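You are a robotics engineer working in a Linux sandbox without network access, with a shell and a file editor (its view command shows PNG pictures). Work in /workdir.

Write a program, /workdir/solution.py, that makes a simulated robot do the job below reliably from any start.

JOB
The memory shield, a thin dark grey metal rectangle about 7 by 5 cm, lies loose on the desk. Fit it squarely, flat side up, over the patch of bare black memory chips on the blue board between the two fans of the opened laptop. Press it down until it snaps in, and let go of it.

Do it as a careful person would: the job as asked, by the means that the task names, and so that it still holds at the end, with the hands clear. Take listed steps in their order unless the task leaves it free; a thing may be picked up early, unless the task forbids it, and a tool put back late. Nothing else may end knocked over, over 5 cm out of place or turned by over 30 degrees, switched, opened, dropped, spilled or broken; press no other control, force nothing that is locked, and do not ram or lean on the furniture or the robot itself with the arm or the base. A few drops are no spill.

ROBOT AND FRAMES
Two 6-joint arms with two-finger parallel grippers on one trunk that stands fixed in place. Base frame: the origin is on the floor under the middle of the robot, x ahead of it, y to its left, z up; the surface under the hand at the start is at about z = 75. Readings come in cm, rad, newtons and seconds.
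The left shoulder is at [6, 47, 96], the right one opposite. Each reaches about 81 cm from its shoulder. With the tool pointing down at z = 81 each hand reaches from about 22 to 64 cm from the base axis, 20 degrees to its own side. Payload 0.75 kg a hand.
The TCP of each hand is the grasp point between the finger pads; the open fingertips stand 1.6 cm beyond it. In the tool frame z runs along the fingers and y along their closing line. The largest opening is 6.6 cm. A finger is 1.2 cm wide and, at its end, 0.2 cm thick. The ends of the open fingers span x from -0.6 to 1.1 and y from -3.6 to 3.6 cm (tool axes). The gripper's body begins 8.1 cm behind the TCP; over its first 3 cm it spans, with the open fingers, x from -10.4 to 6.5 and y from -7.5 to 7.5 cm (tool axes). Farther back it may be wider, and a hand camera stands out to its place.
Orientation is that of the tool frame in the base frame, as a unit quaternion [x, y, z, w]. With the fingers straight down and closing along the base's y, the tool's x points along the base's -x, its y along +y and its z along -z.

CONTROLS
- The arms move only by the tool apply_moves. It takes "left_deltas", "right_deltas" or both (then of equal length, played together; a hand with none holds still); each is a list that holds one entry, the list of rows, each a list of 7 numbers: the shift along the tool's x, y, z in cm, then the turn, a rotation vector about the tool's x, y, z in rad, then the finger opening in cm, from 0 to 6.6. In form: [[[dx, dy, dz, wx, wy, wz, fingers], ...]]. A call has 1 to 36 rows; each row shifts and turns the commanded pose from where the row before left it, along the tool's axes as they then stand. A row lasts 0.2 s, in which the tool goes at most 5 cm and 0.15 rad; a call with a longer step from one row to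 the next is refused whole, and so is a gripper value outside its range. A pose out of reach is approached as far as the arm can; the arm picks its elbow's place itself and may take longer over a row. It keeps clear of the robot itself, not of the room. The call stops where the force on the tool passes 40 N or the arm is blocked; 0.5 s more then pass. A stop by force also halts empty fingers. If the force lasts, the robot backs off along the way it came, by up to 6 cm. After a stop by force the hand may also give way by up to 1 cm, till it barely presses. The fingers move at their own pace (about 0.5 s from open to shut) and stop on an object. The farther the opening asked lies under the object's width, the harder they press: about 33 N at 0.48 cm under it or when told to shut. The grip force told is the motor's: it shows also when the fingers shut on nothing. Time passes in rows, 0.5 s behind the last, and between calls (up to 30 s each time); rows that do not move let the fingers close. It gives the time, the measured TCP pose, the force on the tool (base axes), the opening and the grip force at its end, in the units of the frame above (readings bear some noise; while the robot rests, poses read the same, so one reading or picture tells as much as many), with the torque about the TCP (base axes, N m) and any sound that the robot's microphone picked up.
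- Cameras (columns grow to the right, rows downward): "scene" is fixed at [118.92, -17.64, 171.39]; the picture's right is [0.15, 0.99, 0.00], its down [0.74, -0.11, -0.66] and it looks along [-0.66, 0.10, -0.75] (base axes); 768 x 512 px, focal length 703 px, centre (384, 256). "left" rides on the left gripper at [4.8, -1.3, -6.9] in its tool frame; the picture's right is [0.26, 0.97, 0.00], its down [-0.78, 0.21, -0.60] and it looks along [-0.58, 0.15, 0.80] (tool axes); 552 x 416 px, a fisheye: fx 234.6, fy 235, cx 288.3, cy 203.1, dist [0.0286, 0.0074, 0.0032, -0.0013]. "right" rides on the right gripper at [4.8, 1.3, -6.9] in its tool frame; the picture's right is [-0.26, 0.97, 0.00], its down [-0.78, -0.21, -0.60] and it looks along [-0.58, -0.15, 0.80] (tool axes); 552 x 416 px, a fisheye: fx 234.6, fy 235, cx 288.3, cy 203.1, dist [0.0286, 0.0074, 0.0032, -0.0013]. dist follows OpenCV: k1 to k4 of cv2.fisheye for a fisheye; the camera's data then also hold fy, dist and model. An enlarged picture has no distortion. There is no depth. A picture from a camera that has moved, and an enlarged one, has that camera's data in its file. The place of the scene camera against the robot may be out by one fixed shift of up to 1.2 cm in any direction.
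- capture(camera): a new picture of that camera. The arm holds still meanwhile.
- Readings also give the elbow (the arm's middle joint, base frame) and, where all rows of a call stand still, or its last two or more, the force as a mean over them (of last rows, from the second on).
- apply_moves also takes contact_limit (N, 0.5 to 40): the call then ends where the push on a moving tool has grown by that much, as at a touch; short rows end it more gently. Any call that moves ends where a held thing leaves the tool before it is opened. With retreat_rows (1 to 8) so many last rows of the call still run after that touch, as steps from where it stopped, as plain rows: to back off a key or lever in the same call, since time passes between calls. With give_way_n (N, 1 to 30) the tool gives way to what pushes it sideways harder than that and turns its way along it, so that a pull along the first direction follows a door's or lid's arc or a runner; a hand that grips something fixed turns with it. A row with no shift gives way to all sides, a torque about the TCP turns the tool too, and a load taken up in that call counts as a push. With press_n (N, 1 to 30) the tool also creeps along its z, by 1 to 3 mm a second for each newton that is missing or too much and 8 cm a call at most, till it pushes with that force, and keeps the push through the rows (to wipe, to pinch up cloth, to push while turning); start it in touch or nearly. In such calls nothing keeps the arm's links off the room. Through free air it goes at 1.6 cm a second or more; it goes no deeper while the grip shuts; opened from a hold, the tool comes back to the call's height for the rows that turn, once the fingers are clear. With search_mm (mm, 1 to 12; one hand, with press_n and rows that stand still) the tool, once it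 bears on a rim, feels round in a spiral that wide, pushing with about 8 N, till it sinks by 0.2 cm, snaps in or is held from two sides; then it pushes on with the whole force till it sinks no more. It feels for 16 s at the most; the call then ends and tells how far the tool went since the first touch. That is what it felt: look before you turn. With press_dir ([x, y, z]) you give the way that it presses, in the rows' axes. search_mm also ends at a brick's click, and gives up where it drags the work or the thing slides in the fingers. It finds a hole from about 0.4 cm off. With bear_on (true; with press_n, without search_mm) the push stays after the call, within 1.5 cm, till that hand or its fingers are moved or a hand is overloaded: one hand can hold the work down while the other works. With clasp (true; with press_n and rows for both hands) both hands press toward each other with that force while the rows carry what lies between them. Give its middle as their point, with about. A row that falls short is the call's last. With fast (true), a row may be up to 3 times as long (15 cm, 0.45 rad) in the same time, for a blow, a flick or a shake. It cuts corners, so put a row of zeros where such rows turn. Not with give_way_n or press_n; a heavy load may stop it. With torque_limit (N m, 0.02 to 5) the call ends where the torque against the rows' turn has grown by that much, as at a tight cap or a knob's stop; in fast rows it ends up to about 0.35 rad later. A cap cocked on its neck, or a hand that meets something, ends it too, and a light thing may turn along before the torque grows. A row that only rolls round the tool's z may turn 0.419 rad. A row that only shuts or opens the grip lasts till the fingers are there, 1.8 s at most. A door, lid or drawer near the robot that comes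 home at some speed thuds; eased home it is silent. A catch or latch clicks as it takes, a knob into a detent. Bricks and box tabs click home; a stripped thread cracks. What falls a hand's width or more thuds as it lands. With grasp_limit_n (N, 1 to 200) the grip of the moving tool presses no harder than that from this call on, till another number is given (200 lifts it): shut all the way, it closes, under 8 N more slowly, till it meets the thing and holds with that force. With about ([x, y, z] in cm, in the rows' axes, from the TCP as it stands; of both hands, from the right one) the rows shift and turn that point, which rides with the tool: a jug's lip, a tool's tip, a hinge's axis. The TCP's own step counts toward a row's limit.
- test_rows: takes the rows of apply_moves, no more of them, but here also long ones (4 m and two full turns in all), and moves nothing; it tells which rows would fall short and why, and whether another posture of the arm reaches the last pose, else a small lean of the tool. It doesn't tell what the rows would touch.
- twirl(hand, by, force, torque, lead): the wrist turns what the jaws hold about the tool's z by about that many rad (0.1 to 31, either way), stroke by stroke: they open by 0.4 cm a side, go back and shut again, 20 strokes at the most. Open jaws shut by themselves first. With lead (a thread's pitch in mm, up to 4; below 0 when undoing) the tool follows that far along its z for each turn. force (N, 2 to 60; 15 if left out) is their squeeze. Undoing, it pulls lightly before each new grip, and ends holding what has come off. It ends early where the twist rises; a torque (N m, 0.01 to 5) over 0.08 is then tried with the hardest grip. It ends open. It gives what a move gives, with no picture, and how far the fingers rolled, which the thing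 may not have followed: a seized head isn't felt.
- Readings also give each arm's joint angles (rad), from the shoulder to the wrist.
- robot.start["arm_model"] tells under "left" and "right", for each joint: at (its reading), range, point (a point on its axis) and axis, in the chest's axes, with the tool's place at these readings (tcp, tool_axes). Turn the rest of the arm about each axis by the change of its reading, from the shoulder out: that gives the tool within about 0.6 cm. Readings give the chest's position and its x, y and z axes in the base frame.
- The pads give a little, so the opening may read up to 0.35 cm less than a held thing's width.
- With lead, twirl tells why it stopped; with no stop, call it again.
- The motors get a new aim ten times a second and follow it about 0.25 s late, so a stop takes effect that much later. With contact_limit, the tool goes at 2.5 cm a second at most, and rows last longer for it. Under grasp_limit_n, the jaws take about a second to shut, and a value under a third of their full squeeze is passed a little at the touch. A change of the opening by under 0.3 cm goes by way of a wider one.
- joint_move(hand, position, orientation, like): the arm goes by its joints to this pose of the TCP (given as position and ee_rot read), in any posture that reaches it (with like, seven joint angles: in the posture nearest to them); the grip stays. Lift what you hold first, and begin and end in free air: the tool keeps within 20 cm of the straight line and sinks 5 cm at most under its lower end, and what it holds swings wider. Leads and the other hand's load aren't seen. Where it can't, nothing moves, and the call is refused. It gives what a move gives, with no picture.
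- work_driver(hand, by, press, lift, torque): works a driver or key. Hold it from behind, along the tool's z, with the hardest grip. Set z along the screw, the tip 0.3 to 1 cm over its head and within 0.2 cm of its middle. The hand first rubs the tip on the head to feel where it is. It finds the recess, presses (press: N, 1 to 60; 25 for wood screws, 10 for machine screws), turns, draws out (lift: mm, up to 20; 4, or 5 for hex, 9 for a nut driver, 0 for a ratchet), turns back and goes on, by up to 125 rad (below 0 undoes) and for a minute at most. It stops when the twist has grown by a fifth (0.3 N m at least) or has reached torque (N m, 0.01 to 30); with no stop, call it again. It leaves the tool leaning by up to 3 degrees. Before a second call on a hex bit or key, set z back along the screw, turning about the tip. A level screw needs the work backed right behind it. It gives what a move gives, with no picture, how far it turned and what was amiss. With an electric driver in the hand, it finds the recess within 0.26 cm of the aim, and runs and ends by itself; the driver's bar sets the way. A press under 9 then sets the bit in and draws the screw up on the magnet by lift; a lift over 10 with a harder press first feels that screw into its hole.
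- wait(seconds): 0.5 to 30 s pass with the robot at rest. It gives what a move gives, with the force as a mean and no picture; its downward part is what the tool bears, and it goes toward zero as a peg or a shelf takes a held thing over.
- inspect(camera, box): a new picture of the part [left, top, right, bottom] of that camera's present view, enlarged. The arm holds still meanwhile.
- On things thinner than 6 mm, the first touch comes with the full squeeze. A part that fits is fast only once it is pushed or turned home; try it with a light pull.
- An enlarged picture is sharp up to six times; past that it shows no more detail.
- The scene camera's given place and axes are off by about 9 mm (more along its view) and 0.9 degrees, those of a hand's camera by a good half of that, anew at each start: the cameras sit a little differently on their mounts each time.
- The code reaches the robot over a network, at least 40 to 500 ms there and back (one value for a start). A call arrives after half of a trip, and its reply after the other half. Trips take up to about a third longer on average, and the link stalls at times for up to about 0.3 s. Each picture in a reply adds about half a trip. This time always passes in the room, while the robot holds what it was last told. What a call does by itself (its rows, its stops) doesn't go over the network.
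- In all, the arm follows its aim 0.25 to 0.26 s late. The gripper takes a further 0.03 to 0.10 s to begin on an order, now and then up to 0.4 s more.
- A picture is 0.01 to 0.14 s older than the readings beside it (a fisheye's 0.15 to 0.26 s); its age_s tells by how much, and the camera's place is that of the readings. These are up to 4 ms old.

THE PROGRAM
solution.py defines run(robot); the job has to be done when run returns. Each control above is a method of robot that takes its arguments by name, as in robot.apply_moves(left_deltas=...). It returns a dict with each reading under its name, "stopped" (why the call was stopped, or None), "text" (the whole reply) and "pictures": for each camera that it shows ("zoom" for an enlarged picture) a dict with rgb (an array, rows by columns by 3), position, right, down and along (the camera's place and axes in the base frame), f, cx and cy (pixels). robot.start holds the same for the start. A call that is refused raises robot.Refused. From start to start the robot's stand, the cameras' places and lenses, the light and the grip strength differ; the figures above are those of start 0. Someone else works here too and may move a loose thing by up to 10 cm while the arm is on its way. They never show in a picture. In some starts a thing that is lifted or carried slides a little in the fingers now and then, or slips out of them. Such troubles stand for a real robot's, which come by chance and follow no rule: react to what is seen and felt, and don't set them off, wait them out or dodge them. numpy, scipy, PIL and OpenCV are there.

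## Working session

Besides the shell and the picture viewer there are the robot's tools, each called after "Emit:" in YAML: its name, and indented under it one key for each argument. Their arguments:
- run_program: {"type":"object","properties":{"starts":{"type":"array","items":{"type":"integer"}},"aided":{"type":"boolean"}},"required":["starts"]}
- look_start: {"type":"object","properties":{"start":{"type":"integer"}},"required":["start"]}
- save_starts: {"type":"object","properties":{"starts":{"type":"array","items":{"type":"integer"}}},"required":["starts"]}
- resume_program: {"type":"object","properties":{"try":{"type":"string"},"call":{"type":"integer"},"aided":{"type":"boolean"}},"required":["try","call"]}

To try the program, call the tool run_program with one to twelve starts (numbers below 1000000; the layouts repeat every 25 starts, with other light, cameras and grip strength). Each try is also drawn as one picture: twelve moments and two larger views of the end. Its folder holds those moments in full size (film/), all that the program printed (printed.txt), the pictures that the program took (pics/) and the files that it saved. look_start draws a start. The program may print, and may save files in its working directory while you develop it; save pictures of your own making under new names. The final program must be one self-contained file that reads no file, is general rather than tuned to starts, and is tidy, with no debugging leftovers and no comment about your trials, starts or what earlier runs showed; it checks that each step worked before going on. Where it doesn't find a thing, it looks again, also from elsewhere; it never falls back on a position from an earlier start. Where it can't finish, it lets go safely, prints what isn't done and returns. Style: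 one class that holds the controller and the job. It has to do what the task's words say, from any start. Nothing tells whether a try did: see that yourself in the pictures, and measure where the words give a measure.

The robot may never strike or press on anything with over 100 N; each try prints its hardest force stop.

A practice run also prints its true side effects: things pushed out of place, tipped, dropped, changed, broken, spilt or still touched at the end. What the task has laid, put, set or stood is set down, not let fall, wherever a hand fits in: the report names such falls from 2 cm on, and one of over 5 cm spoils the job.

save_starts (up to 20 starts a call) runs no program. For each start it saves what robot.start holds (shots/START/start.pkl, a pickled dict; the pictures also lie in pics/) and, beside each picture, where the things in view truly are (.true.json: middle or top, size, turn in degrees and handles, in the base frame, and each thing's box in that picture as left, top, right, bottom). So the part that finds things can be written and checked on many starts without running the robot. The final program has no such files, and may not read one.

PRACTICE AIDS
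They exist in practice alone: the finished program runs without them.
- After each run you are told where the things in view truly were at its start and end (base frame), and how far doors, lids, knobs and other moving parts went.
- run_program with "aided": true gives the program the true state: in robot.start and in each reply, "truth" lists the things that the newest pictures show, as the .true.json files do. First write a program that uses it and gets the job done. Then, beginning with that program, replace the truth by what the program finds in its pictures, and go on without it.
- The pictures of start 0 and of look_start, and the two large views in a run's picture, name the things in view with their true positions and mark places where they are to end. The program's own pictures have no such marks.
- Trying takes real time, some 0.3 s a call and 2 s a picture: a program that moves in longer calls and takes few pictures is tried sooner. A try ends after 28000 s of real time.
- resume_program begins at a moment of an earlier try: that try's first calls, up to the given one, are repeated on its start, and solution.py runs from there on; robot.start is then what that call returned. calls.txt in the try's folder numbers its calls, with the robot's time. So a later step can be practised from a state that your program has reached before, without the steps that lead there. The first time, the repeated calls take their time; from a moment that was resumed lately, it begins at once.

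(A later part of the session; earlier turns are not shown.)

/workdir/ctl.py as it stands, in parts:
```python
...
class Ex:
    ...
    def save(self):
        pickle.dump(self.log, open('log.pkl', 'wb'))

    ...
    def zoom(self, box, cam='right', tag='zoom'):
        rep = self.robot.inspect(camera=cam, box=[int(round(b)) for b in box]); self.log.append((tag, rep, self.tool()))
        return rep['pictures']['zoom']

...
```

Emit:
run_program:
  starts: [100,101,102,103,104,105,106,107,108,109,110,111]

```text
start 100: the program ran to its end; ended at 105 s after 68 calls; force stops 0; side effects: none; picture: runs/033_start100/film.png
truly, at the start (base frame, cm): opened laptop middle [56.9, -7.0, 76.1], turned 90.0 degrees; right laptop fan middle [50.0, 5.7, 76.4], turned to -0.0 degrees (shut 0.0, open 360.0); memory shield middle [40.0, -7.0, 75.2], turned -90.0 degrees; left laptop fan middle [50.1, -15.8, 76.4], turned to -0.0 degrees (shut 0.0, open 360.0); wireless card middle [54.1, -16.7, 76.2], turned 90.0 degrees; opened laptop's lid middle [57.0, -7.0, 75.2], turned to -0.0 degrees (shut 0.0, open 130.0); laptop battery middle [44.7, -44.4, 75.3], turned -166.0 degrees; touchpad module middle [63.8, -5.1, 76.0], turned 90.0 degrees; drive's plug middle [49.7, -52.1, 75.4], turned -180.0 degrees; hinge cover middle [77.3, 13.5, 75.3], turned -85.0 degrees
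truly, at the end (base frame, cm): opened laptop middle [56.9, -7.0, 76.1], turned 90.0 degrees; left laptop fan middle [50.1, -15.8, 76.4], turned to 0.0 degrees (shut 0.0, open 360.0); memory shield middle [48.7, -6.0, 76.3], turned -90.0 degrees; wireless card middle [54.1, -16.7, 76.2], turned 90.0 degrees; opened laptop's lid middle [57.0, -7.0, 75.2], turned to -0.0 degrees (shut 0.0, open 130.0); right laptop fan middle [50.0, 5.7, 76.4], turned to 0.0 degrees (shut 0.0, open 360.0); tiny screw middle [60.3, -0.7, 75.9], turned 90.0 degrees; touchpad module middle [63.9, -5.1, 76.0], turned 90.0 degrees; laptop battery middle [44.7, -44.4, 75.3], turned -166.0 degrees; precision screwdriver middle [80.0, -11.5, 75.9], turned -90.0 degrees; screwdriver's swivel cap middle [80.0, -4.2, 75.9], turned to -0.0 degrees (shut 0.0, open 360.0); drive's plug middle [49.7, -52.1, 75.4], turned -180.0 degrees; grey parts tray middle [74.4, -39.5, 75.9], turned -90.0 degrees; drive lead middle [60.1, -52.2, 75.4]
truly, parts that move: right laptop fan turns from 0 (shut) to 360 (open) degrees: -0 at the start, -0 to -0 on the way, 0 at the end; left laptop fan turns from 0 (shut) to 360 (open) degrees: -0 at the start, -0 to -0 on the way, 0 at the end; opened laptop's lid turns from 0 (shut) to 130 (open) degrees: -0 at the start, -0 to -0 on the way, -0 at the end; tweezers leaf turns from 0 (shut) to 4 (open) degrees: -0 at the start, -0 to -0 on the way, -0 at the end; screwdriver's swivel cap turns from 0 (shut) to 360 (open) degrees: -0 at the start, -0 to -0 on the way, -0 at the end
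The shield is snapped in over the memory chips.

start 101: the program ran to its end; ended at 117 s after 73 calls; force stops 0; side effects: none; picture: runs/033_start101/film.png
truly, at the start (base frame, cm): opened laptop middle [46.9, -2.0, 76.1], turned 90.0 degrees; left laptop fan middle [40.1, -10.8, 76.4], turned to -0.0 degrees (shut 0.0, open 360.0); wireless card middle [44.1, -11.7, 76.2], turned 90.0 degrees; right laptop fan middle [40.0, 10.7, 76.4], turned to -0.0 degrees (shut 0.0, open 360.0); memory shield middle [30.0, -2.0, 75.2], turned -90.0 degrees; laptop battery middle [34.7, -39.4, 75.3], turned -166.0 degrees; opened laptop's lid middle [47.0, -2.0, 75.2], turned to -0.0 degrees (shut 0.0, open 130.0); touchpad module middle [53.8, -0.1, 76.0], turned 90.0 degrees; drive's plug middle [39.7, -47.1, 75.4], turned -180.0 degrees; drive lead middle [50.1, -47.2, 75.4]; grey parts tray middle [64.4, -34.5, 75.9], turned -90.0 degrees; USB cable middle [53.7, -47.2, 76.8]; adapter's barrel plug middle [45.4, -53.1, 78.5], turned 0.0 degrees; USB plug middle [64.7, -41.6, 75.3], turned -8.0 degrees; portable hard drive middle [63.5, -46.4, 76.1], turned -91.0 degrees; precision screwdriver middle [70.0, -6.5, 75.9], turned -90.0 degrees
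truly, at the end (base frame, cm): opened laptop middle [46.9, -2.0, 76.1], turned 90.0 degrees; left laptop fan middle [40.1, -10.8, 76.4], turned to -0.0 degrees (shut 0.0, open 360.0); memory shield middle [38.7, -1.0, 76.3], turned -90.0 degrees; wireless card middle [44.1, -11.7, 76.2], turned 90.0 degrees; opened laptop's lid middle [47.0, -2.0, 75.2], turned to -0.0 degrees (shut 0.0, open 130.0); right laptop fan middle [40.0, 10.7, 76.4], turned to -0.0 degrees (shut 0.0, open 360.0); tiny screw middle [50.3, 4.3, 75.9], turned 90.0 degrees; touchpad module middle [53.9, -0.1, 76.0], turned 90.0 degrees; laptop battery middle [34.7, -39.4, 75.3], turned -166.0 degrees; precision screwdriver middle [70.0, -6.5, 75.9], turned -90.0 degrees; drive's plug middle [39.7, -47.1, 75.4], turned -180.0 degrees; screwdriver's swivel cap middle [70.0, 0.8, 75.9], turned to -0.0 degrees (shut 0.0, open 360.0); grey parts tray middle [64.4, -34.5, 75.9], turned -90.0 degrees; drive lead middle [50.1, -47.2, 75.4]; USB cable middle [53.7, -47.2, 76.8]
truly, parts that move: left laptop fan turns from 0 (shut) to 360 (open) degrees: -0 at the start, -0 to -0 on the way, -0 at the end; right laptop fan turns from 0 (shut) to 360 (open) degrees: -0 at the start, -0 to -0 on the way, -0 at the end; opened laptop's lid turns from 0 (shut) to 130 (open) degrees: -0 at the start, -0 to -0 on the way, -0 at the end; screwdriver's swivel cap turns from 0 (shut) to 360 (open) degrees: -0 at the start, -0 to -0 on the way, -0 at the end; tweezers leaf turns from 0 (shut) to 4 (open) degrees: -0 at the start, -0 to -0 on the way, -0 at the end
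The shield is snapped in over the memory chips.

start 102: the program ran to its end; ended at 120 s after 75 calls; force stops 0; side effects: none; picture: runs/033_start102/film.png
truly, at the start (base frame, cm): opened laptop middle [51.9, -2.0, 76.1], turned 90.0 degrees; left laptop fan middle [45.1, -10.8, 76.4], turned to -0.0 degrees (shut 0.0, open 360.0); wireless card middle [49.1, -11.7, 76.2], turned 90.0 degrees; right laptop fan middle [45.0, 10.7, 76.4], turned to -0.0 degrees (shut 0.0, open 360.0); laptop battery middle [39.7, -39.4, 75.3], turned -166.0 degrees; memory shield middle [35.0, -2.0, 75.2], turned -90.0 degrees; opened laptop's lid middle [52.0, -2.0, 75.2], turned to -0.0 degrees (shut 0.0, open 130.0); drive's plug middle [44.7, -47.1, 75.4], turned -180.0 degrees; touchpad module middle [58.8, -0.1, 76.0], turned 90.0 degrees; drive lead middle [55.1, -47.2, 75.4]; adapter's barrel plug middle [50.3, -53.1, 78.5], turned 0.0 degrees; USB cable middle [58.7, -47.2, 76.8]; adapter lead middle [39.6, -58.7, 78.5]; grey parts tray middle [69.4, -34.5, 75.9], turned -90.0 degrees
truly, at the end (base frame, cm): opened laptop middle [51.9, -2.0, 76.1], turned 90.0 degrees; left laptop fan middle [45.1, -10.8, 76.4], turned to 0.0 degrees (shut 0.0, open 360.0); memory shield middle [43.7, -1.0, 76.3], turned -90.0 degrees; wireless card middle [49.1, -11.7, 76.2], turned 90.0 degrees; opened laptop's lid middle [52.0, -2.0, 75.2], turned to -0.0 degrees (shut 0.0, open 130.0); right laptop fan middle [45.0, 10.7, 76.4], turned to 0.0 degrees (shut 0.0, open 360.0); tiny screw middle [55.3, 4.3, 75.9], turned 90.0 degrees; touchpad module middle [58.9, -0.1, 76.0], turned 90.0 degrees; laptop battery middle [39.7, -39.4, 75.3],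 turned -166.0 degrees; drive's plug middle [44.7, -47.1, 75.4], turned -180.0 degrees; precision screwdriver middle [75.0, -6.5, 75.9], turned -90.0 degrees; screwdriver's swivel cap middle [75.0, 0.7, 75.9], turned to -0.0 degrees (shut 0.0, open 360.0); grey parts tray middle [69.4, -34.5, 75.9], turned -90.0 degrees; drive lead middle [55.1, -47.2, 75.4]; USB cable middle [58.7, -47.2, 76.8]
truly, parts that move: left laptop fan turns from 0 (shut) to 360 (open) degrees: -0 at the start, -0 to -0 on the way, 0 at the end; right laptop fan turns from 0 (shut) to 360 (open) degrees: -0 at the start, -0 to -0 on the way, 0 at the end; opened laptop's lid turns from 0 (shut) to 130 (open) degrees: -0 at the start, -0 to -0 on the way, -0 at the end; screwdriver's swivel cap turns from 0 (shut) to 360 (open) degrees: -0 at the start, -0 to -0 on the way, -0 at the end; tweezers leaf turns from 0 (shut) to 4 (open) degrees: -0 at the start, -0 to -0 on the way, -0 at the end
The shield is snapped in over the memory chips.

start 103: the program ran to its end; ended at 109 s after 67 calls; force stops 0; side effects: none; picture: runs/033_start103/film.png
truly, at the start (base frame, cm): opened laptop middle [56.9, -7.0, 76.1], turned 90.0 degrees; left laptop fan middle [50.1, -15.8, 76.4], turned to -0.0 degrees (shut 0.0, open 360.0); wireless card middle [54.1, -16.7, 76.2], turned 90.0 degrees; right laptop fan middle [50.0, 5.7, 76.4], turned to -0.0 degrees (shut 0.0, open 360.0); memory shield middle [40.0, -7.0, 75.2], turned -90.0 degrees; laptop battery middle [44.7, -44.4, 75.3], turned -166.0 degrees; opened laptop's lid middle [57.0, -7.0, 75.2], turned to -0.0 degrees (shut 0.0, open 130.0); drive's plug middle [49.7, -52.1, 75.4], turned -180.0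 degrees; touchpad module middle [63.8, -5.1, 76.0], turned 90.0 degrees; drive lead middle [60.1, -52.2, 75.4]; USB cable middle [63.7, -52.3, 76.8]; adapter's barrel plug middle [55.3, -58.1, 78.5], turned 0.0 degrees; grey parts tray middle [74.4, -39.5, 75.9], turned -90.0 degrees; USB plug middle [74.7, -46.6, 75.3], turned -8.0 degrees; adapter lead middle [44.6, -63.7, 78.5]; portable hard drive middle [73.5, -51.4, 76.1], turned -91.0 degrees
truly, at the end (base frame, cm): opened laptop middle [56.9, -7.0, 76.1], turned 90.0 degrees; left laptop fan middle [50.1, -15.8, 76.4], turned to -0.0 degrees (shut 0.0, open 360.0); memory shield middle [48.7, -6.0, 76.3], turned -90.0 degrees; wireless card middle [54.1, -16.7, 76.2], turned 90.0 degrees; opened laptop's lid middle [57.0, -7.0, 75.2], turned to -0.0 degrees (shut 0.0, open 130.0); right laptop fan middle [50.0, 5.7, 76.4], turned to -0.0 degrees (shut 0.0, open 360.0); tiny screw middle [60.3, -0.7, 75.9], turned 90.0 degrees; touchpad module middle [63.8, -5.1, 76.0], turned 90.0 degrees; laptop battery middle [44.7, -44.4, 75.3], turned -166.0 degrees; precision screwdriver middle [80.0, -11.5, 75.9], turned -90.0 degrees; drive's plug middle [49.7, -52.1, 75.4], turned -180.0 degrees; screwdriver's swivel cap middle [80.0, -4.3, 75.9], turned to -0.0 degrees (shut 0.0, open 360.0); grey parts tray middle [74.4, -39.5, 75.9], turned -90.0 degrees; drive lead middle [60.1, -52.2, 75.4]
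truly, parts that move: left laptop fan turns from 0 (shut) to 360 (open) degrees: -0 at the start, -0 to -0 on the way, -0 at the end; right laptop fan turns from 0 (shut) to 360 (open) degrees: -0 at the start, -0 to -0 on the way, -0 at the end; opened laptop's lid turns from 0 (shut) to 130 (open) degrees: -0 at the start, -0 to -0 on the way, -0 at the end; screwdriver's swivel cap turns from 0 (shut) to 360 (open) degrees: -0 at the start, -0 to -0 on the way, -0 at the end
The shield is snapped in over the memory chips.

start 104: the program ran to its end; ended at 139 s after 75 calls; force stops 0; side effects: none; picture: runs/033_start104/film.png
truly, at the start (base frame, cm): opened laptop middle [46.9, -2.0, 76.1], turned 90.0 degrees; right laptop fan middle [40.0, 10.7, 76.4], turned to -0.0 degrees (shut 0.0, open 360.0); left laptop fan middle [40.1, -10.8, 76.4], turned to -0.0 degrees (shut 0.0, open 360.0); wireless card middle [44.1, -11.7, 76.2], turned 90.0 degrees; opened laptop's lid middle [47.0, -2.0, 75.2], turned to -0.0 degrees (shut 0.0, open 130.0); memory shield middle [30.0, -2.0, 75.2], turned -90.0 degrees; touchpad module middle [53.8, -0.1, 76.0], turned 90.0 degrees; laptop battery middle [34.7, -39.4, 75.3], turned -166.0 degrees; hinge cover middle [67.3, 18.5, 75.3], turned -85.0 degrees; drive's plug middle [39.7, -47.1, 75.4], turned -180.0 degrees; drive lead middle [50.1, -47.2, 75.4]; grey parts tray middle [64.4, -34.5, 75.9], turned -90.0 degrees; USB cable middle [53.7, -47.2, 76.8]; precision screwdriver middle [70.0, -6.5, 75.9], turned -90.0 degrees; adapter's barrel plug middle [45.3, -53.1, 78.5], turned 0.0 degrees; USB plug middle [64.7, -41.6, 75.3], turned -8.0 degrees
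truly, at the end (base frame, cm): opened laptop middle [46.9, -2.0, 76.1], turned 90.0 degrees; left laptop fan middle [40.1, -10.8, 76.4], turned to 0.0 degrees (shut 0.0, open 360.0); wireless card middle [44.1, -11.7, 76.2], turned 90.0 degrees; memory shield middle [38.7, -1.0, 76.3], turned -90.0 degrees; opened laptop's lid middle [47.0, -2.0, 75.2], turned to -0.0 degrees (shut 0.0, open 130.0); right laptop fan middle [40.0, 10.7, 76.4], turned to 0.0 degrees (shut 0.0, open 360.0); tiny screw middle [50.3, 4.3, 75.9], turned 90.0 degrees; touchpad module middle [53.9, -0.1, 76.0], turned 90.0 degrees; laptop battery middle [34.7, -39.4, 75.3], turned -166.0 degrees; precision screwdriver middle [70.0, -6.5, 75.9], turned -90.0 degrees; drive's plug middle [39.7, -47.1, 75.4], turned -180.0 degrees; screwdriver's swivel cap middle [70.0, 0.8, 75.9], turned to -0.0 degrees (shut 0.0, open 360.0); grey parts tray middle [64.4, -34.5, 75.9], turned -90.0 degrees; drive lead middle [50.1, -47.2, 75.4]; USB cable middle [53.7, -47.2, 76.8]
truly, parts that move: right laptop fan turns from 0 (shut) to 360 (open) degrees: -0 at the start, -0 to -0 on the way, 0 at the end; left laptop fan turns from 0 (shut) to 360 (open) degrees: -0 at the start, -0 to -0 on the way, 0 at the end; opened laptop's lid turns from 0 (shut) to 130 (open) degrees: -0 at the start, -0 to -0 on the way, -0 at the end; tweezers leaf turns from 0 (shut) to 4 (open) degrees: -0 at the start, -0 to -0 on the way, -0 at the end; screwdriver's swivel cap turns from 0 (shut) to 360 (open) degrees: -0 at the start, -0 to -0 on the way, -0 at the end
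The shield is snapped in over the memory chips.

start 105: the program ran to its end; ended at 112 s after 77 calls; force stops 0; side effects: none; picture: runs/033_start105/film.png
truly, at the start (base frame, cm): opened laptop middle [51.9, -2.0, 76.1], turned 90.0 degrees; left laptop fan middle [45.1, -10.8, 76.4], turned to -0.0 degrees (shut 0.0, open 360.0); wireless card middle [49.1, -11.7, 76.2], turned 90.0 degrees; right laptop fan middle [45.0, 10.7, 76.4], turned to -0.0 degrees (shut 0.0, open 360.0); memory shield middle [35.0, -2.0, 75.2], turned -90.0 degrees; opened laptop's lid middle [52.0, -2.0, 75.2], turned to -0.0 degrees (shut 0.0, open 130.0); touchpad module middle [58.8, -0.1, 76.0], turned 90.0 degrees; laptop battery middle [39.7, -39.4, 75.3], turned -166.0 degrees; drive's plug middle [44.7, -47.1, 75.4], turned -180.0 degrees; hinge cover middle [72.3, 18.5, 75.3], turned -85.0 degrees; drive lead middle [55.1, -47.2, 75.4]; grey parts tray middle [69.4, -34.5, 75.9], turned -90.0 degrees; USB cable middle [58.7, -47.2, 76.8]; precision screwdriver middle [75.0, -6.5, 75.9], turned -90.0 degrees; adapter's barrel plug middle [50.3, -53.1, 78.5], turned 0.0 degrees; screwdriver's swivel cap middle [75.0, 0.7, 75.9], turned to -0.0 degrees (shut 0.0, open 360.0)
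truly, at the end (base frame, cm): opened laptop middle [51.9, -2.0, 76.1], turned 90.0 degrees; left laptop fan middle [45.1, -10.8, 76.4], turned to 0.0 degrees (shut 0.0, open 360.0); memory shield middle [43.7, -1.0, 76.3], turned -90.0 degrees; wireless card middle [49.1, -11.7, 76.2], turned 90.0 degrees; opened laptop's lid middle [52.0, -2.0, 75.2], turned to -0.0 degrees (shut 0.0, open 130.0); right laptop fan middle [45.0, 10.7, 76.4], turned to 0.0 degrees (shut 0.0, open 360.0); tiny screw middle [55.3, 4.3, 75.9], turned 90.0 degrees; touchpad module middle [58.9, -0.1, 76.0], turned 90.0 degrees; laptop battery middle [39.7, -39.4, 75.3], turned -166.0 degrees; precision screwdriver middle [75.0, -6.5, 75.9], turned -90.0 degrees; drive's plug middle [44.7, -47.1, 75.4], turned -180.0 degrees; screwdriver's swivel cap middle [75.0, 0.7, 75.9], turned to -0.0 degrees (shut 0.0, open 360.0); grey parts tray middle [69.4, -34.5, 75.9], turned -90.0 degrees; drive lead middle [55.1, -47.2, 75.4]
truly, parts that move: left laptop fan turns from 0 (shut) to 360 (open) degrees: -0 at the start, -0 to -0 on the way, 0 at the end; right laptop fan turns from 0 (shut) to 360 (open) degrees: -0 at the start, -0 to -0 on the way, 0 at the end; opened laptop's lid turns from 0 (shut) to 130 (open) degrees: -0 at the start, -0 to -0 on the way, -0 at the end; screwdriver's swivel cap turns from 0 (shut) to 360 (open) degrees: -0 at the start, -0 to -0 on the way, -0 at the end; tweezers leaf turns from 0 (shut) to 4 (open) degrees: -0 at the start, -0 to -0 on the way, -0 at the end
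The shield is snapped in over the memory chips.

start 106: the program ran to its end; ended at 118 s after 74 calls; force stops 0; side effects: none; picture: runs/033_start106/film.png
truly, at the start (base frame, cm): opened laptop middle [56.9, -7.0, 76.1], turned 90.0 degrees; left laptop fan middle [50.1, -15.8, 76.4], turned to -0.0 degrees (shut 0.0, open 360.0); memory shield middle [40.0, -7.0, 75.2], turned -90.0 degrees; wireless card middle [54.1, -16.7, 76.2], turned 90.0 degrees; right laptop fan middle [50.0, 5.7, 76.4], turned to -0.0 degrees (shut 0.0, open 360.0); opened laptop's lid middle [57.0, -7.0, 75.2], turned to -0.0 degrees (shut 0.0, open 130.0); laptop battery middle [44.7, -44.4, 75.3], turned -166.0 degrees; touchpad module middle [63.8, -5.1, 76.0], turned 90.0 degrees; drive's plug middle [49.7, -52.1, 75.4], turned -180.0 degrees
truly, at the end (base frame, cm): opened laptop middle [56.9, -7.0, 76.1], turned 90.0 degrees; left laptop fan middle [50.1, -15.8, 76.4], turned to 0.0 degrees (shut 0.0, open 360.0); memory shield middle [48.7, -6.0, 76.3], turned -90.0 degrees; wireless card middle [54.1, -16.7, 76.2], turned 90.0 degrees; opened laptop's lid middle [57.0, -7.0, 75.2], turned to -0.0 degrees (shut 0.0, open 130.0); right laptop fan middle [50.0, 5.7, 76.4], turned to 0.0 degrees (shut 0.0, open 360.0); tiny screw middle [60.3, -0.7, 75.9], turned 90.0 degrees; touchpad module middle [63.8, -5.1, 76.0], turned 90.0 degrees; laptop battery middle [44.7, -44.4, 75.3], turned -166.0 degrees; precision screwdriver middle [80.0, -11.5, 75.9], turned -90.0 degrees; drive's plug middle [49.7, -52.1, 75.4], turned -180.0 degrees; screwdriver's swivel cap middle [80.0, -4.3, 75.9], turned to -0.0 degrees (shut 0.0, open 360.0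); grey parts tray middle [74.4, -39.5, 75.9], turned -90.0 degrees; drive lead middle [60.1, -52.2, 75.4]; USB cable middle [63.7, -52.3, 76.8]
truly, parts that move: left laptop fan turns from 0 (shut) to 360 (open) degrees: -0 at the start, -0 to -0 on the way, 0 at the end; right laptop fan turns from 0 (shut) to 360 (open) degrees: -0 at the start, -0 to -0 on the way, 0 at the end; opened laptop's lid turns from 0 (shut) to 130 (open) degrees: -0 at the start, -0 to -0 on the way, -0 at the end; tweezers leaf turns from 0 (shut) to 4 (open) degrees: -0 at the start, -0 to -0 on the way, -0 at the end; screwdriver's swivel cap turns from 0 (shut) to 360 (open) degrees: -0 at the start, -0 to -0 on the way, -0 at the end
The shield is snapped in over the memory chips.

start 107: the program ran to its end; ended at 106 s after 60 calls; force stops 0; side effects: none; picture: runs/033_start107/film.png
truly, at the start (base frame, cm): opened laptop middle [46.9, -2.0, 76.1], turned 90.0 degrees; right laptop fan middle [40.0, 10.7, 76.4], turned to -0.0 degrees (shut 0.0, open 360.0); left laptop fan middle [40.1, -10.8, 76.4], turned to -0.0 degrees (shut 0.0, open 360.0); wireless card middle [44.1, -11.7, 76.2], turned 90.0 degrees; memory shield middle [30.0, -2.0, 75.2], turned -90.0 degrees; opened laptop's lid middle [47.0, -2.0, 75.2], turned to -0.0 degrees (shut 0.0, open 130.0); touchpad module middle [53.8, -0.1, 76.0], turned 90.0 degrees; laptop battery middle [34.7, -39.4, 75.3], turned -166.0 degrees; hinge cover middle [67.3, 18.5, 75.3], turned -85.0 degrees; drive's plug middle [39.7, -47.1, 75.4], turned -180.0 degrees; grey parts tray middle [64.4, -34.5, 75.9], turned -90.0 degrees; drive lead middle [50.1, -47.2, 75.4]; USB cable middle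 [53.7, -47.2, 76.8]; adapter's barrel plug middle [45.3, -53.1, 78.5], turned 0.0 degrees; precision screwdriver middle [70.0, -6.5, 75.9], turned -90.0 degrees; USB plug middle [64.7, -41.6, 75.3], turned -8.0 degrees
truly, at the end (base frame, cm): opened laptop middle [46.9, -2.0, 76.1], turned 90.0 degrees; left laptop fan middle [40.1, -10.8, 76.4], turned to 0.0 degrees (shut 0.0, open 360.0); wireless card middle [44.1, -11.7, 76.2], turned 90.0 degrees; memory shield middle [38.7, -1.0, 76.3], turned -90.0 degrees; opened laptop's lid middle [47.0, -2.0, 75.2], turned to -0.0 degrees (shut 0.0, open 130.0); right laptop fan middle [40.0, 10.7, 76.4], turned to 0.0 degrees (shut 0.0, open 360.0); tiny screw middle [50.3, 4.3, 75.9], turned 90.0 degrees; touchpad module middle [53.9, -0.1, 76.0], turned 90.0 degrees; laptop battery middle [34.7, -39.4, 75.3], turned -166.0 degrees; drive's plug middle [39.7, -47.1, 75.4], turned -180.0 degrees; precision screwdriver middle [70.0, -6.5, 75.9], turned -90.0 degrees; screwdriver's swivel cap middle [70.0, 0.8, 75.9], turned to -0.0 degrees (shut 0.0, open 360.0); grey parts tray middle [64.4, -34.5, 75.9], turned -90.0 degrees; drive lead middle [50.1, -47.2, 75.4]; USB cable middle [53.7, -47.2, 76.8]
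truly, parts that move: right laptop fan turns from 0 (shut) to 360 (open) degrees: -0 at the start, -0 to -0 on the way, 0 at the end; left laptop fan turns from 0 (shut) to 360 (open) degrees: -0 at the start, -0 to -0 on the way, 0 at the end; opened laptop's lid turns from 0 (shut) to 130 (open) degrees: -0 at the start, -0 to -0 on the way, -0 at the end; tweezers leaf turns from 0 (shut) to 4 (open) degrees: -0 at the start, -0 to -0 on the way, -0 at the end; screwdriver's swivel cap turns from 0 (shut) to 360 (open) degrees: -0 at the start, -0 to -0 on the way, -0 at the end
The shield is snapped in over the memory chips.

start 108: the program ran to its end; ended at 129 s after 70 calls; force stops 0; side effects: none; picture: runs/033_start108/film.png
truly, at the start (base frame, cm): opened laptop middle [51.9, -2.0, 76.1], turned 90.0 degrees; left laptop fan middle [45.1, -10.8, 76.4], turned to -0.0 degrees (shut 0.0, open 360.0); wireless card middle [49.1, -11.7, 76.2], turned 90.0 degrees; right laptop fan middle [45.0, 10.7, 76.4], turned to -0.0 degrees (shut 0.0, open 360.0); memory shield middle [35.0, -2.0, 75.2], turned -90.0 degrees; opened laptop's lid middle [52.0, -2.0, 75.2], turned to -0.0 degrees (shut 0.0, open 130.0); laptop battery middle [39.7, -39.4, 75.3], turned -166.0 degrees; touchpad module middle [58.8, -0.1, 76.0], turned 90.0 degrees; drive's plug middle [44.7, -47.1, 75.4], turned -180.0 degrees; drive lead middle [55.1, -47.2, 75.4]; hinge cover middle [72.3, 18.5, 75.3], turned -85.0 degrees; grey parts tray middle [69.4, -34.5, 75.9], turned -90.0 degrees; USB cable middle [58.7, -47.2, 76.8]; adapter's barrel plug middle [50.3, -53.1, 78.5], turned 0.0 degrees; precision screwdriver middle [75.0, -6.5, 75.9], turned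 -90.0 degrees
truly, at the end (base frame, cm): opened laptop middle [51.9, -2.0, 76.1], turned 90.0 degrees; left laptop fan middle [45.1, -10.8, 76.4], turned to 0.0 degrees (shut 0.0, open 360.0); wireless card middle [49.1, -11.7, 76.2], turned 90.0 degrees; memory shield middle [43.7, -1.0, 76.3], turned -90.0 degrees; opened laptop's lid middle [52.0, -2.0, 75.2], turned to -0.0 degrees (shut 0.0, open 130.0); right laptop fan middle [45.0, 10.7, 76.4], turned to 0.0 degrees (shut 0.0, open 360.0); tiny screw middle [55.3, 4.3, 75.9], turned 90.0 degrees; touchpad module middle [58.9, -0.1, 76.0], turned 90.0 degrees; laptop battery middle [39.7, -39.4, 75.3], turned -166.0 degrees; precision screwdriver middle [75.0, -6.5, 75.9], turned -90.0 degrees; drive's plug middle [44.7, -47.1, 75.4], turned -180.0 degrees; screwdriver's swivel cap middle [75.0, 0.7, 75.9], turned to -0.0 degrees (shut 0.0, open 360.0); grey parts tray middle [69.4, -34.5, 75.9], turned -90.0 degrees; drive lead middle [55.1, -47.2, 75.4]; USB cable middle [58.7, -47.2, 76.8]
truly, parts that move: left laptop fan turns from 0 (shut) to 360 (open) degrees: -0 at the start, -0 to -0 on the way, 0 at the end; right laptop fan turns from 0 (shut) to 360 (open) degrees: -0 at the start, -0 to -0 on the way, 0 at the end; opened laptop's lid turns from 0 (shut) to 130 (open) degrees: -0 at the start, -0 to -0 on the way, -0 at the end; tweezers leaf turns from 0 (shut) to 4 (open) degrees: -0 at the start, -0 to -0 on the way, -0 at the end; screwdriver's swivel cap turns from 0 (shut) to 360 (open) degrees: -0 at the start, -0 to -0 on the way, -0 at the end
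The shield is snapped in over the memory chips.

start 109: the program ran to its end; ended at 98 s after 63 calls; force stops 0; side effects: none; picture: runs/033_start109/film.png
truly, at the start (base frame, cm): opened laptop middle [56.9, -7.0, 76.1], turned 90.0 degrees; right laptop fan middle [50.0, 5.7, 76.4], turned to -0.0 degrees (shut 0.0, open 360.0); left laptop fan middle [50.1, -15.8, 76.4], turned to -0.0 degrees (shut 0.0, open 360.0); memory shield middle [40.0, -7.0, 75.2], turned -90.0 degrees; wireless card middle [54.1, -16.7, 76.2], turned 90.0 degrees; laptop battery middle [44.7, -44.4, 75.3], turned -166.0 degrees; opened laptop's lid middle [57.0, -7.0, 75.2], turned to -0.0 degrees (shut 0.0, open 130.0); drive's plug middle [49.7, -52.1, 75.4], turned -180.0 degrees; touchpad module middle [63.8, -5.1, 76.0], turned 90.0 degrees
truly, at the end (base frame, cm): opened laptop middle [56.9, -7.0, 76.1], turned 90.0 degrees; left laptop fan middle [50.1, -15.8, 76.4], turned to -0.0 degrees (shut 0.0, open 360.0); memory shield middle [48.7, -6.0, 76.3], turned -90.0 degrees; wireless card middle [54.1, -16.7, 76.2], turned 90.0 degrees; opened laptop's lid middle [57.0, -7.0, 75.2], turned to -0.0 degrees (shut 0.0, open 130.0); right laptop fan middle [50.0, 5.7, 76.4], turned to -0.0 degrees (shut 0.0, open 360.0); tiny screw middle [60.3, -0.7, 75.9], turned 90.0 degrees; touchpad module middle [63.8, -5.1, 76.0], turned 90.0 degrees; laptop battery middle [44.7, -44.4, 75.3], turned -166.0 degrees; precision screwdriver middle [80.0, -11.5, 75.9], turned -90.0 degrees; drive's plug middle [49.7, -52.1, 75.4], turned -180.0 degrees; screwdriver's swivel cap middle [80.0, -4.3, 75.9], turned to -0.0 degrees (shut 0.0, open 360.0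); grey parts tray middle [74.4, -39.5, 75.9], turned -90.0 degrees; drive lead middle [60.1, -52.2, 75.4]; USB cable middle [63.7, -52.3, 76.8]
truly, parts that move: right laptop fan turns from 0 (shut) to 360 (open) degrees: -0 at the start, -0 to -0 on the way, -0 at the end; left laptop fan turns from 0 (shut) to 360 (open) degrees: -0 at the start, -0 to -0 on the way, -0 at the end; opened laptop's lid turns from 0 (shut) to 130 (open) degrees: -0 at the start, -0 to -0 on the way, -0 at the end; screwdriver's swivel cap turns from 0 (shut) to 360 (open) degrees: -0 at the start, -0 to -0 on the way, -0 at the end
The shield is snapped in over the memory chips.

start 110: the program ran to its end; ended at 114 s after 68 calls; force stops 0; side effects: none; picture: runs/033_start110/film.png
truly, at the start (base frame, cm): opened laptop middle [46.9, -2.0, 76.1], turned 90.0 degrees; right laptop fan middle [40.0, 10.7, 76.4], turned to -0.0 degrees (shut 0.0, open 360.0); left laptop fan middle [40.1, -10.8, 76.4], turned to -0.0 degrees (shut 0.0, open 360.0); wireless card middle [44.1, -11.7, 76.2], turned 90.0 degrees; memory shield middle [30.0, -2.0, 75.2], turned -90.0 degrees; opened laptop's lid middle [47.0, -2.0, 75.2], turned to -0.0 degrees (shut 0.0, open 130.0); laptop battery middle [34.7, -39.4, 75.3], turned -166.0 degrees; touchpad module middle [53.8, -0.1, 76.0], turned 90.0 degrees; drive's plug middle [39.7, -47.1, 75.4], turned -180.0 degrees; hinge cover middle [67.3, 18.5, 75.3], turned -85.0 degrees; drive lead middle [50.1, -47.2, 75.4]; grey parts tray middle [64.4, -34.5, 75.9], turned -90.0 degrees; USB cable middle [53.7, -47.2, 76.8]; adapter's barrel plug middle [45.3, -53.1, 78.5], turned 0.0 degrees; screwdriver's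 swivel cap middle [70.0, 0.8, 75.9], turned to -0.0 degrees (shut 0.0, open 360.0); USB plug middle [64.7, -41.6, 75.3], turned -8.0 degrees
truly, at the end (base frame, cm): opened laptop middle [46.9, -2.0, 76.1], turned 90.0 degrees; left laptop fan middle [40.1, -10.8, 76.4], turned to 0.0 degrees (shut 0.0, open 360.0); memory shield middle [38.7, -1.0, 76.3], turned -90.0 degrees; wireless card middle [44.1, -11.7, 76.2], turned 90.0 degrees; opened laptop's lid middle [47.0, -2.0, 75.2], turned to -0.0 degrees (shut 0.0, open 130.0); right laptop fan middle [40.0, 10.7, 76.4], turned to 0.0 degrees (shut 0.0, open 360.0); tiny screw middle [50.3, 4.3, 75.9], turned 90.0 degrees; touchpad module middle [53.9, -0.1, 76.0], turned 90.0 degrees; laptop battery middle [34.7, -39.4, 75.3], turned -166.0 degrees; precision screwdriver middle [70.0, -6.5, 75.9], turned -90.0 degrees; drive's plug middle [39.7, -47.1, 75.4], turned -180.0 degrees; screwdriver's swivel cap middle [70.0, 0.8, 75.9], turned to -0.0 degrees (shut 0.0, open 360.0); grey parts tray middle [64.4, -34.5, 75.9], turned -90.0 degrees; drive lead middle [50.1, -47.2, 75.4]
truly, parts that move: right laptop fan turns from 0 (shut) to 360 (open) degrees: -0 at the start, -0 to -0 on the way, 0 at the end; left laptop fan turns from 0 (shut) to 360 (open) degrees: -0 at the start, -0 to -0 on the way, 0 at the end; opened laptop's lid turns from 0 (shut) to 130 (open) degrees: -0 at the start, -0 to -0 on the way, -0 at the end; screwdriver's swivel cap turns from 0 (shut) to 360 (open) degrees: -0 at the start, -0 to -0 on the way, -0 at the end; tweezers leaf turns from 0 (shut) to 4 (open) degrees: -0 at the start, -0 to -0 on the way, -0 at the end
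The shield is snapped in over the memory chips.

start 111: the program ran to its end; ended at 94 s after 63 calls; force stops 0; side effects: none; picture: runs/033_start111/film.png
truly, at the start (base frame, cm): opened laptop middle [51.9, -2.0, 76.1], turned 90.0 degrees; right laptop fan middle [45.0, 10.7, 76.4], turned to -0.0 degrees (shut 0.0, open 360.0); memory shield middle [35.0, -2.0, 75.2], turned -90.0 degrees; left laptop fan middle [45.1, -10.8, 76.4], turned to -0.0 degrees (shut 0.0, open 360.0); wireless card middle [49.1, -11.7, 76.2], turned 90.0 degrees; opened laptop's lid middle [52.0, -2.0, 75.2], turned to -0.0 degrees (shut 0.0, open 130.0); laptop battery middle [39.7, -39.4, 75.3], turned -166.0 degrees; touchpad module middle [58.8, -0.1, 76.0], turned 90.0 degrees; drive's plug middle [44.7, -47.1, 75.4], turned -180.0 degrees; drive lead middle [55.1, -47.2, 75.4]; USB cable middle [58.7, -47.2, 76.8]; grey parts tray middle [69.4, -34.5, 75.9], turned -90.0 degrees; adapter lead middle [39.6, -58.7, 78.5]
truly, at the end (base frame, cm): opened laptop middle [51.9, -2.0, 76.1], turned 90.0 degrees; left laptop fan middle [45.1, -10.8, 76.4], turned to -0.0 degrees (shut 0.0, open 360.0); memory shield middle [43.7, -1.0, 76.3], turned -90.0 degrees; wireless card middle [49.1, -11.7, 76.2], turned 90.0 degrees; opened laptop's lid middle [52.0, -2.0, 75.2], turned to -0.0 degrees (shut 0.0, open 130.0); right laptop fan middle [45.0, 10.7, 76.4], turned to -0.0 degrees (shut 0.0, open 360.0); tiny screw middle [55.3, 4.3, 75.9], turned 90.0 degrees; touchpad module middle [58.9, -0.1, 76.0], turned 90.0 degrees; laptop battery middle [39.7, -39.4, 75.3], turned -166.0 degrees; precision screwdriver middle [75.0, -6.5, 75.9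], turned -90.0 degrees; drive's plug middle [44.7, -47.1, 75.4], turned -180.0 degrees; screwdriver's swivel cap middle [75.0, 0.7, 75.9], turned to -0.0 degrees (shut 0.0, open 360.0); grey parts tray middle [69.4, -34.5, 75.9], turned -90.0 degrees; drive lead middle [55.1, -47.2, 75.4]
truly, parts that move: right laptop fan turns from 0 (shut) to 360 (open) degrees: -0 at the start, -0 to -0 on the way, -0 at the end; left laptop fan turns from 0 (shut) to 360 (open) degrees: -0 at the start, -0 to -0 on the way, -0 at the end; opened laptop's lid turns from 0 (shut) to 130 (open) degrees: -0 at the start, -0 to -0 on the way, -0 at the end; screwdriver's swivel cap turns from 0 (shut) to 360 (open) degrees: -0 at the start, -0 to -0 on the way, -0 at the end; tweezers leaf turns from 0 (shut) to 4 (open) degrees: -0 at the start, -0 to -0 on the way, -0 at the end
The shield is snapped in over the memory chips.
```

```bash
cd /workdir && python3 - <<'EOF'
import glob
from PIL import Image
ims = [Image.open(sorted(glob.glob(d + '/pics/*zoom.png'))[-1]).convert('RGB').resize((260, 260)) for d in sorted(glob.glob('runs/033_start*'))]
sheet = Image.new('RGB', (260 * 4, 260 * 3))
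for i, im in enumerate(ims): sheet.paste(im, (260 * (i % 4), 260 * (i // 4)))
sheet.save('v/end033.png')
EOF
```

```text
(no output)
```

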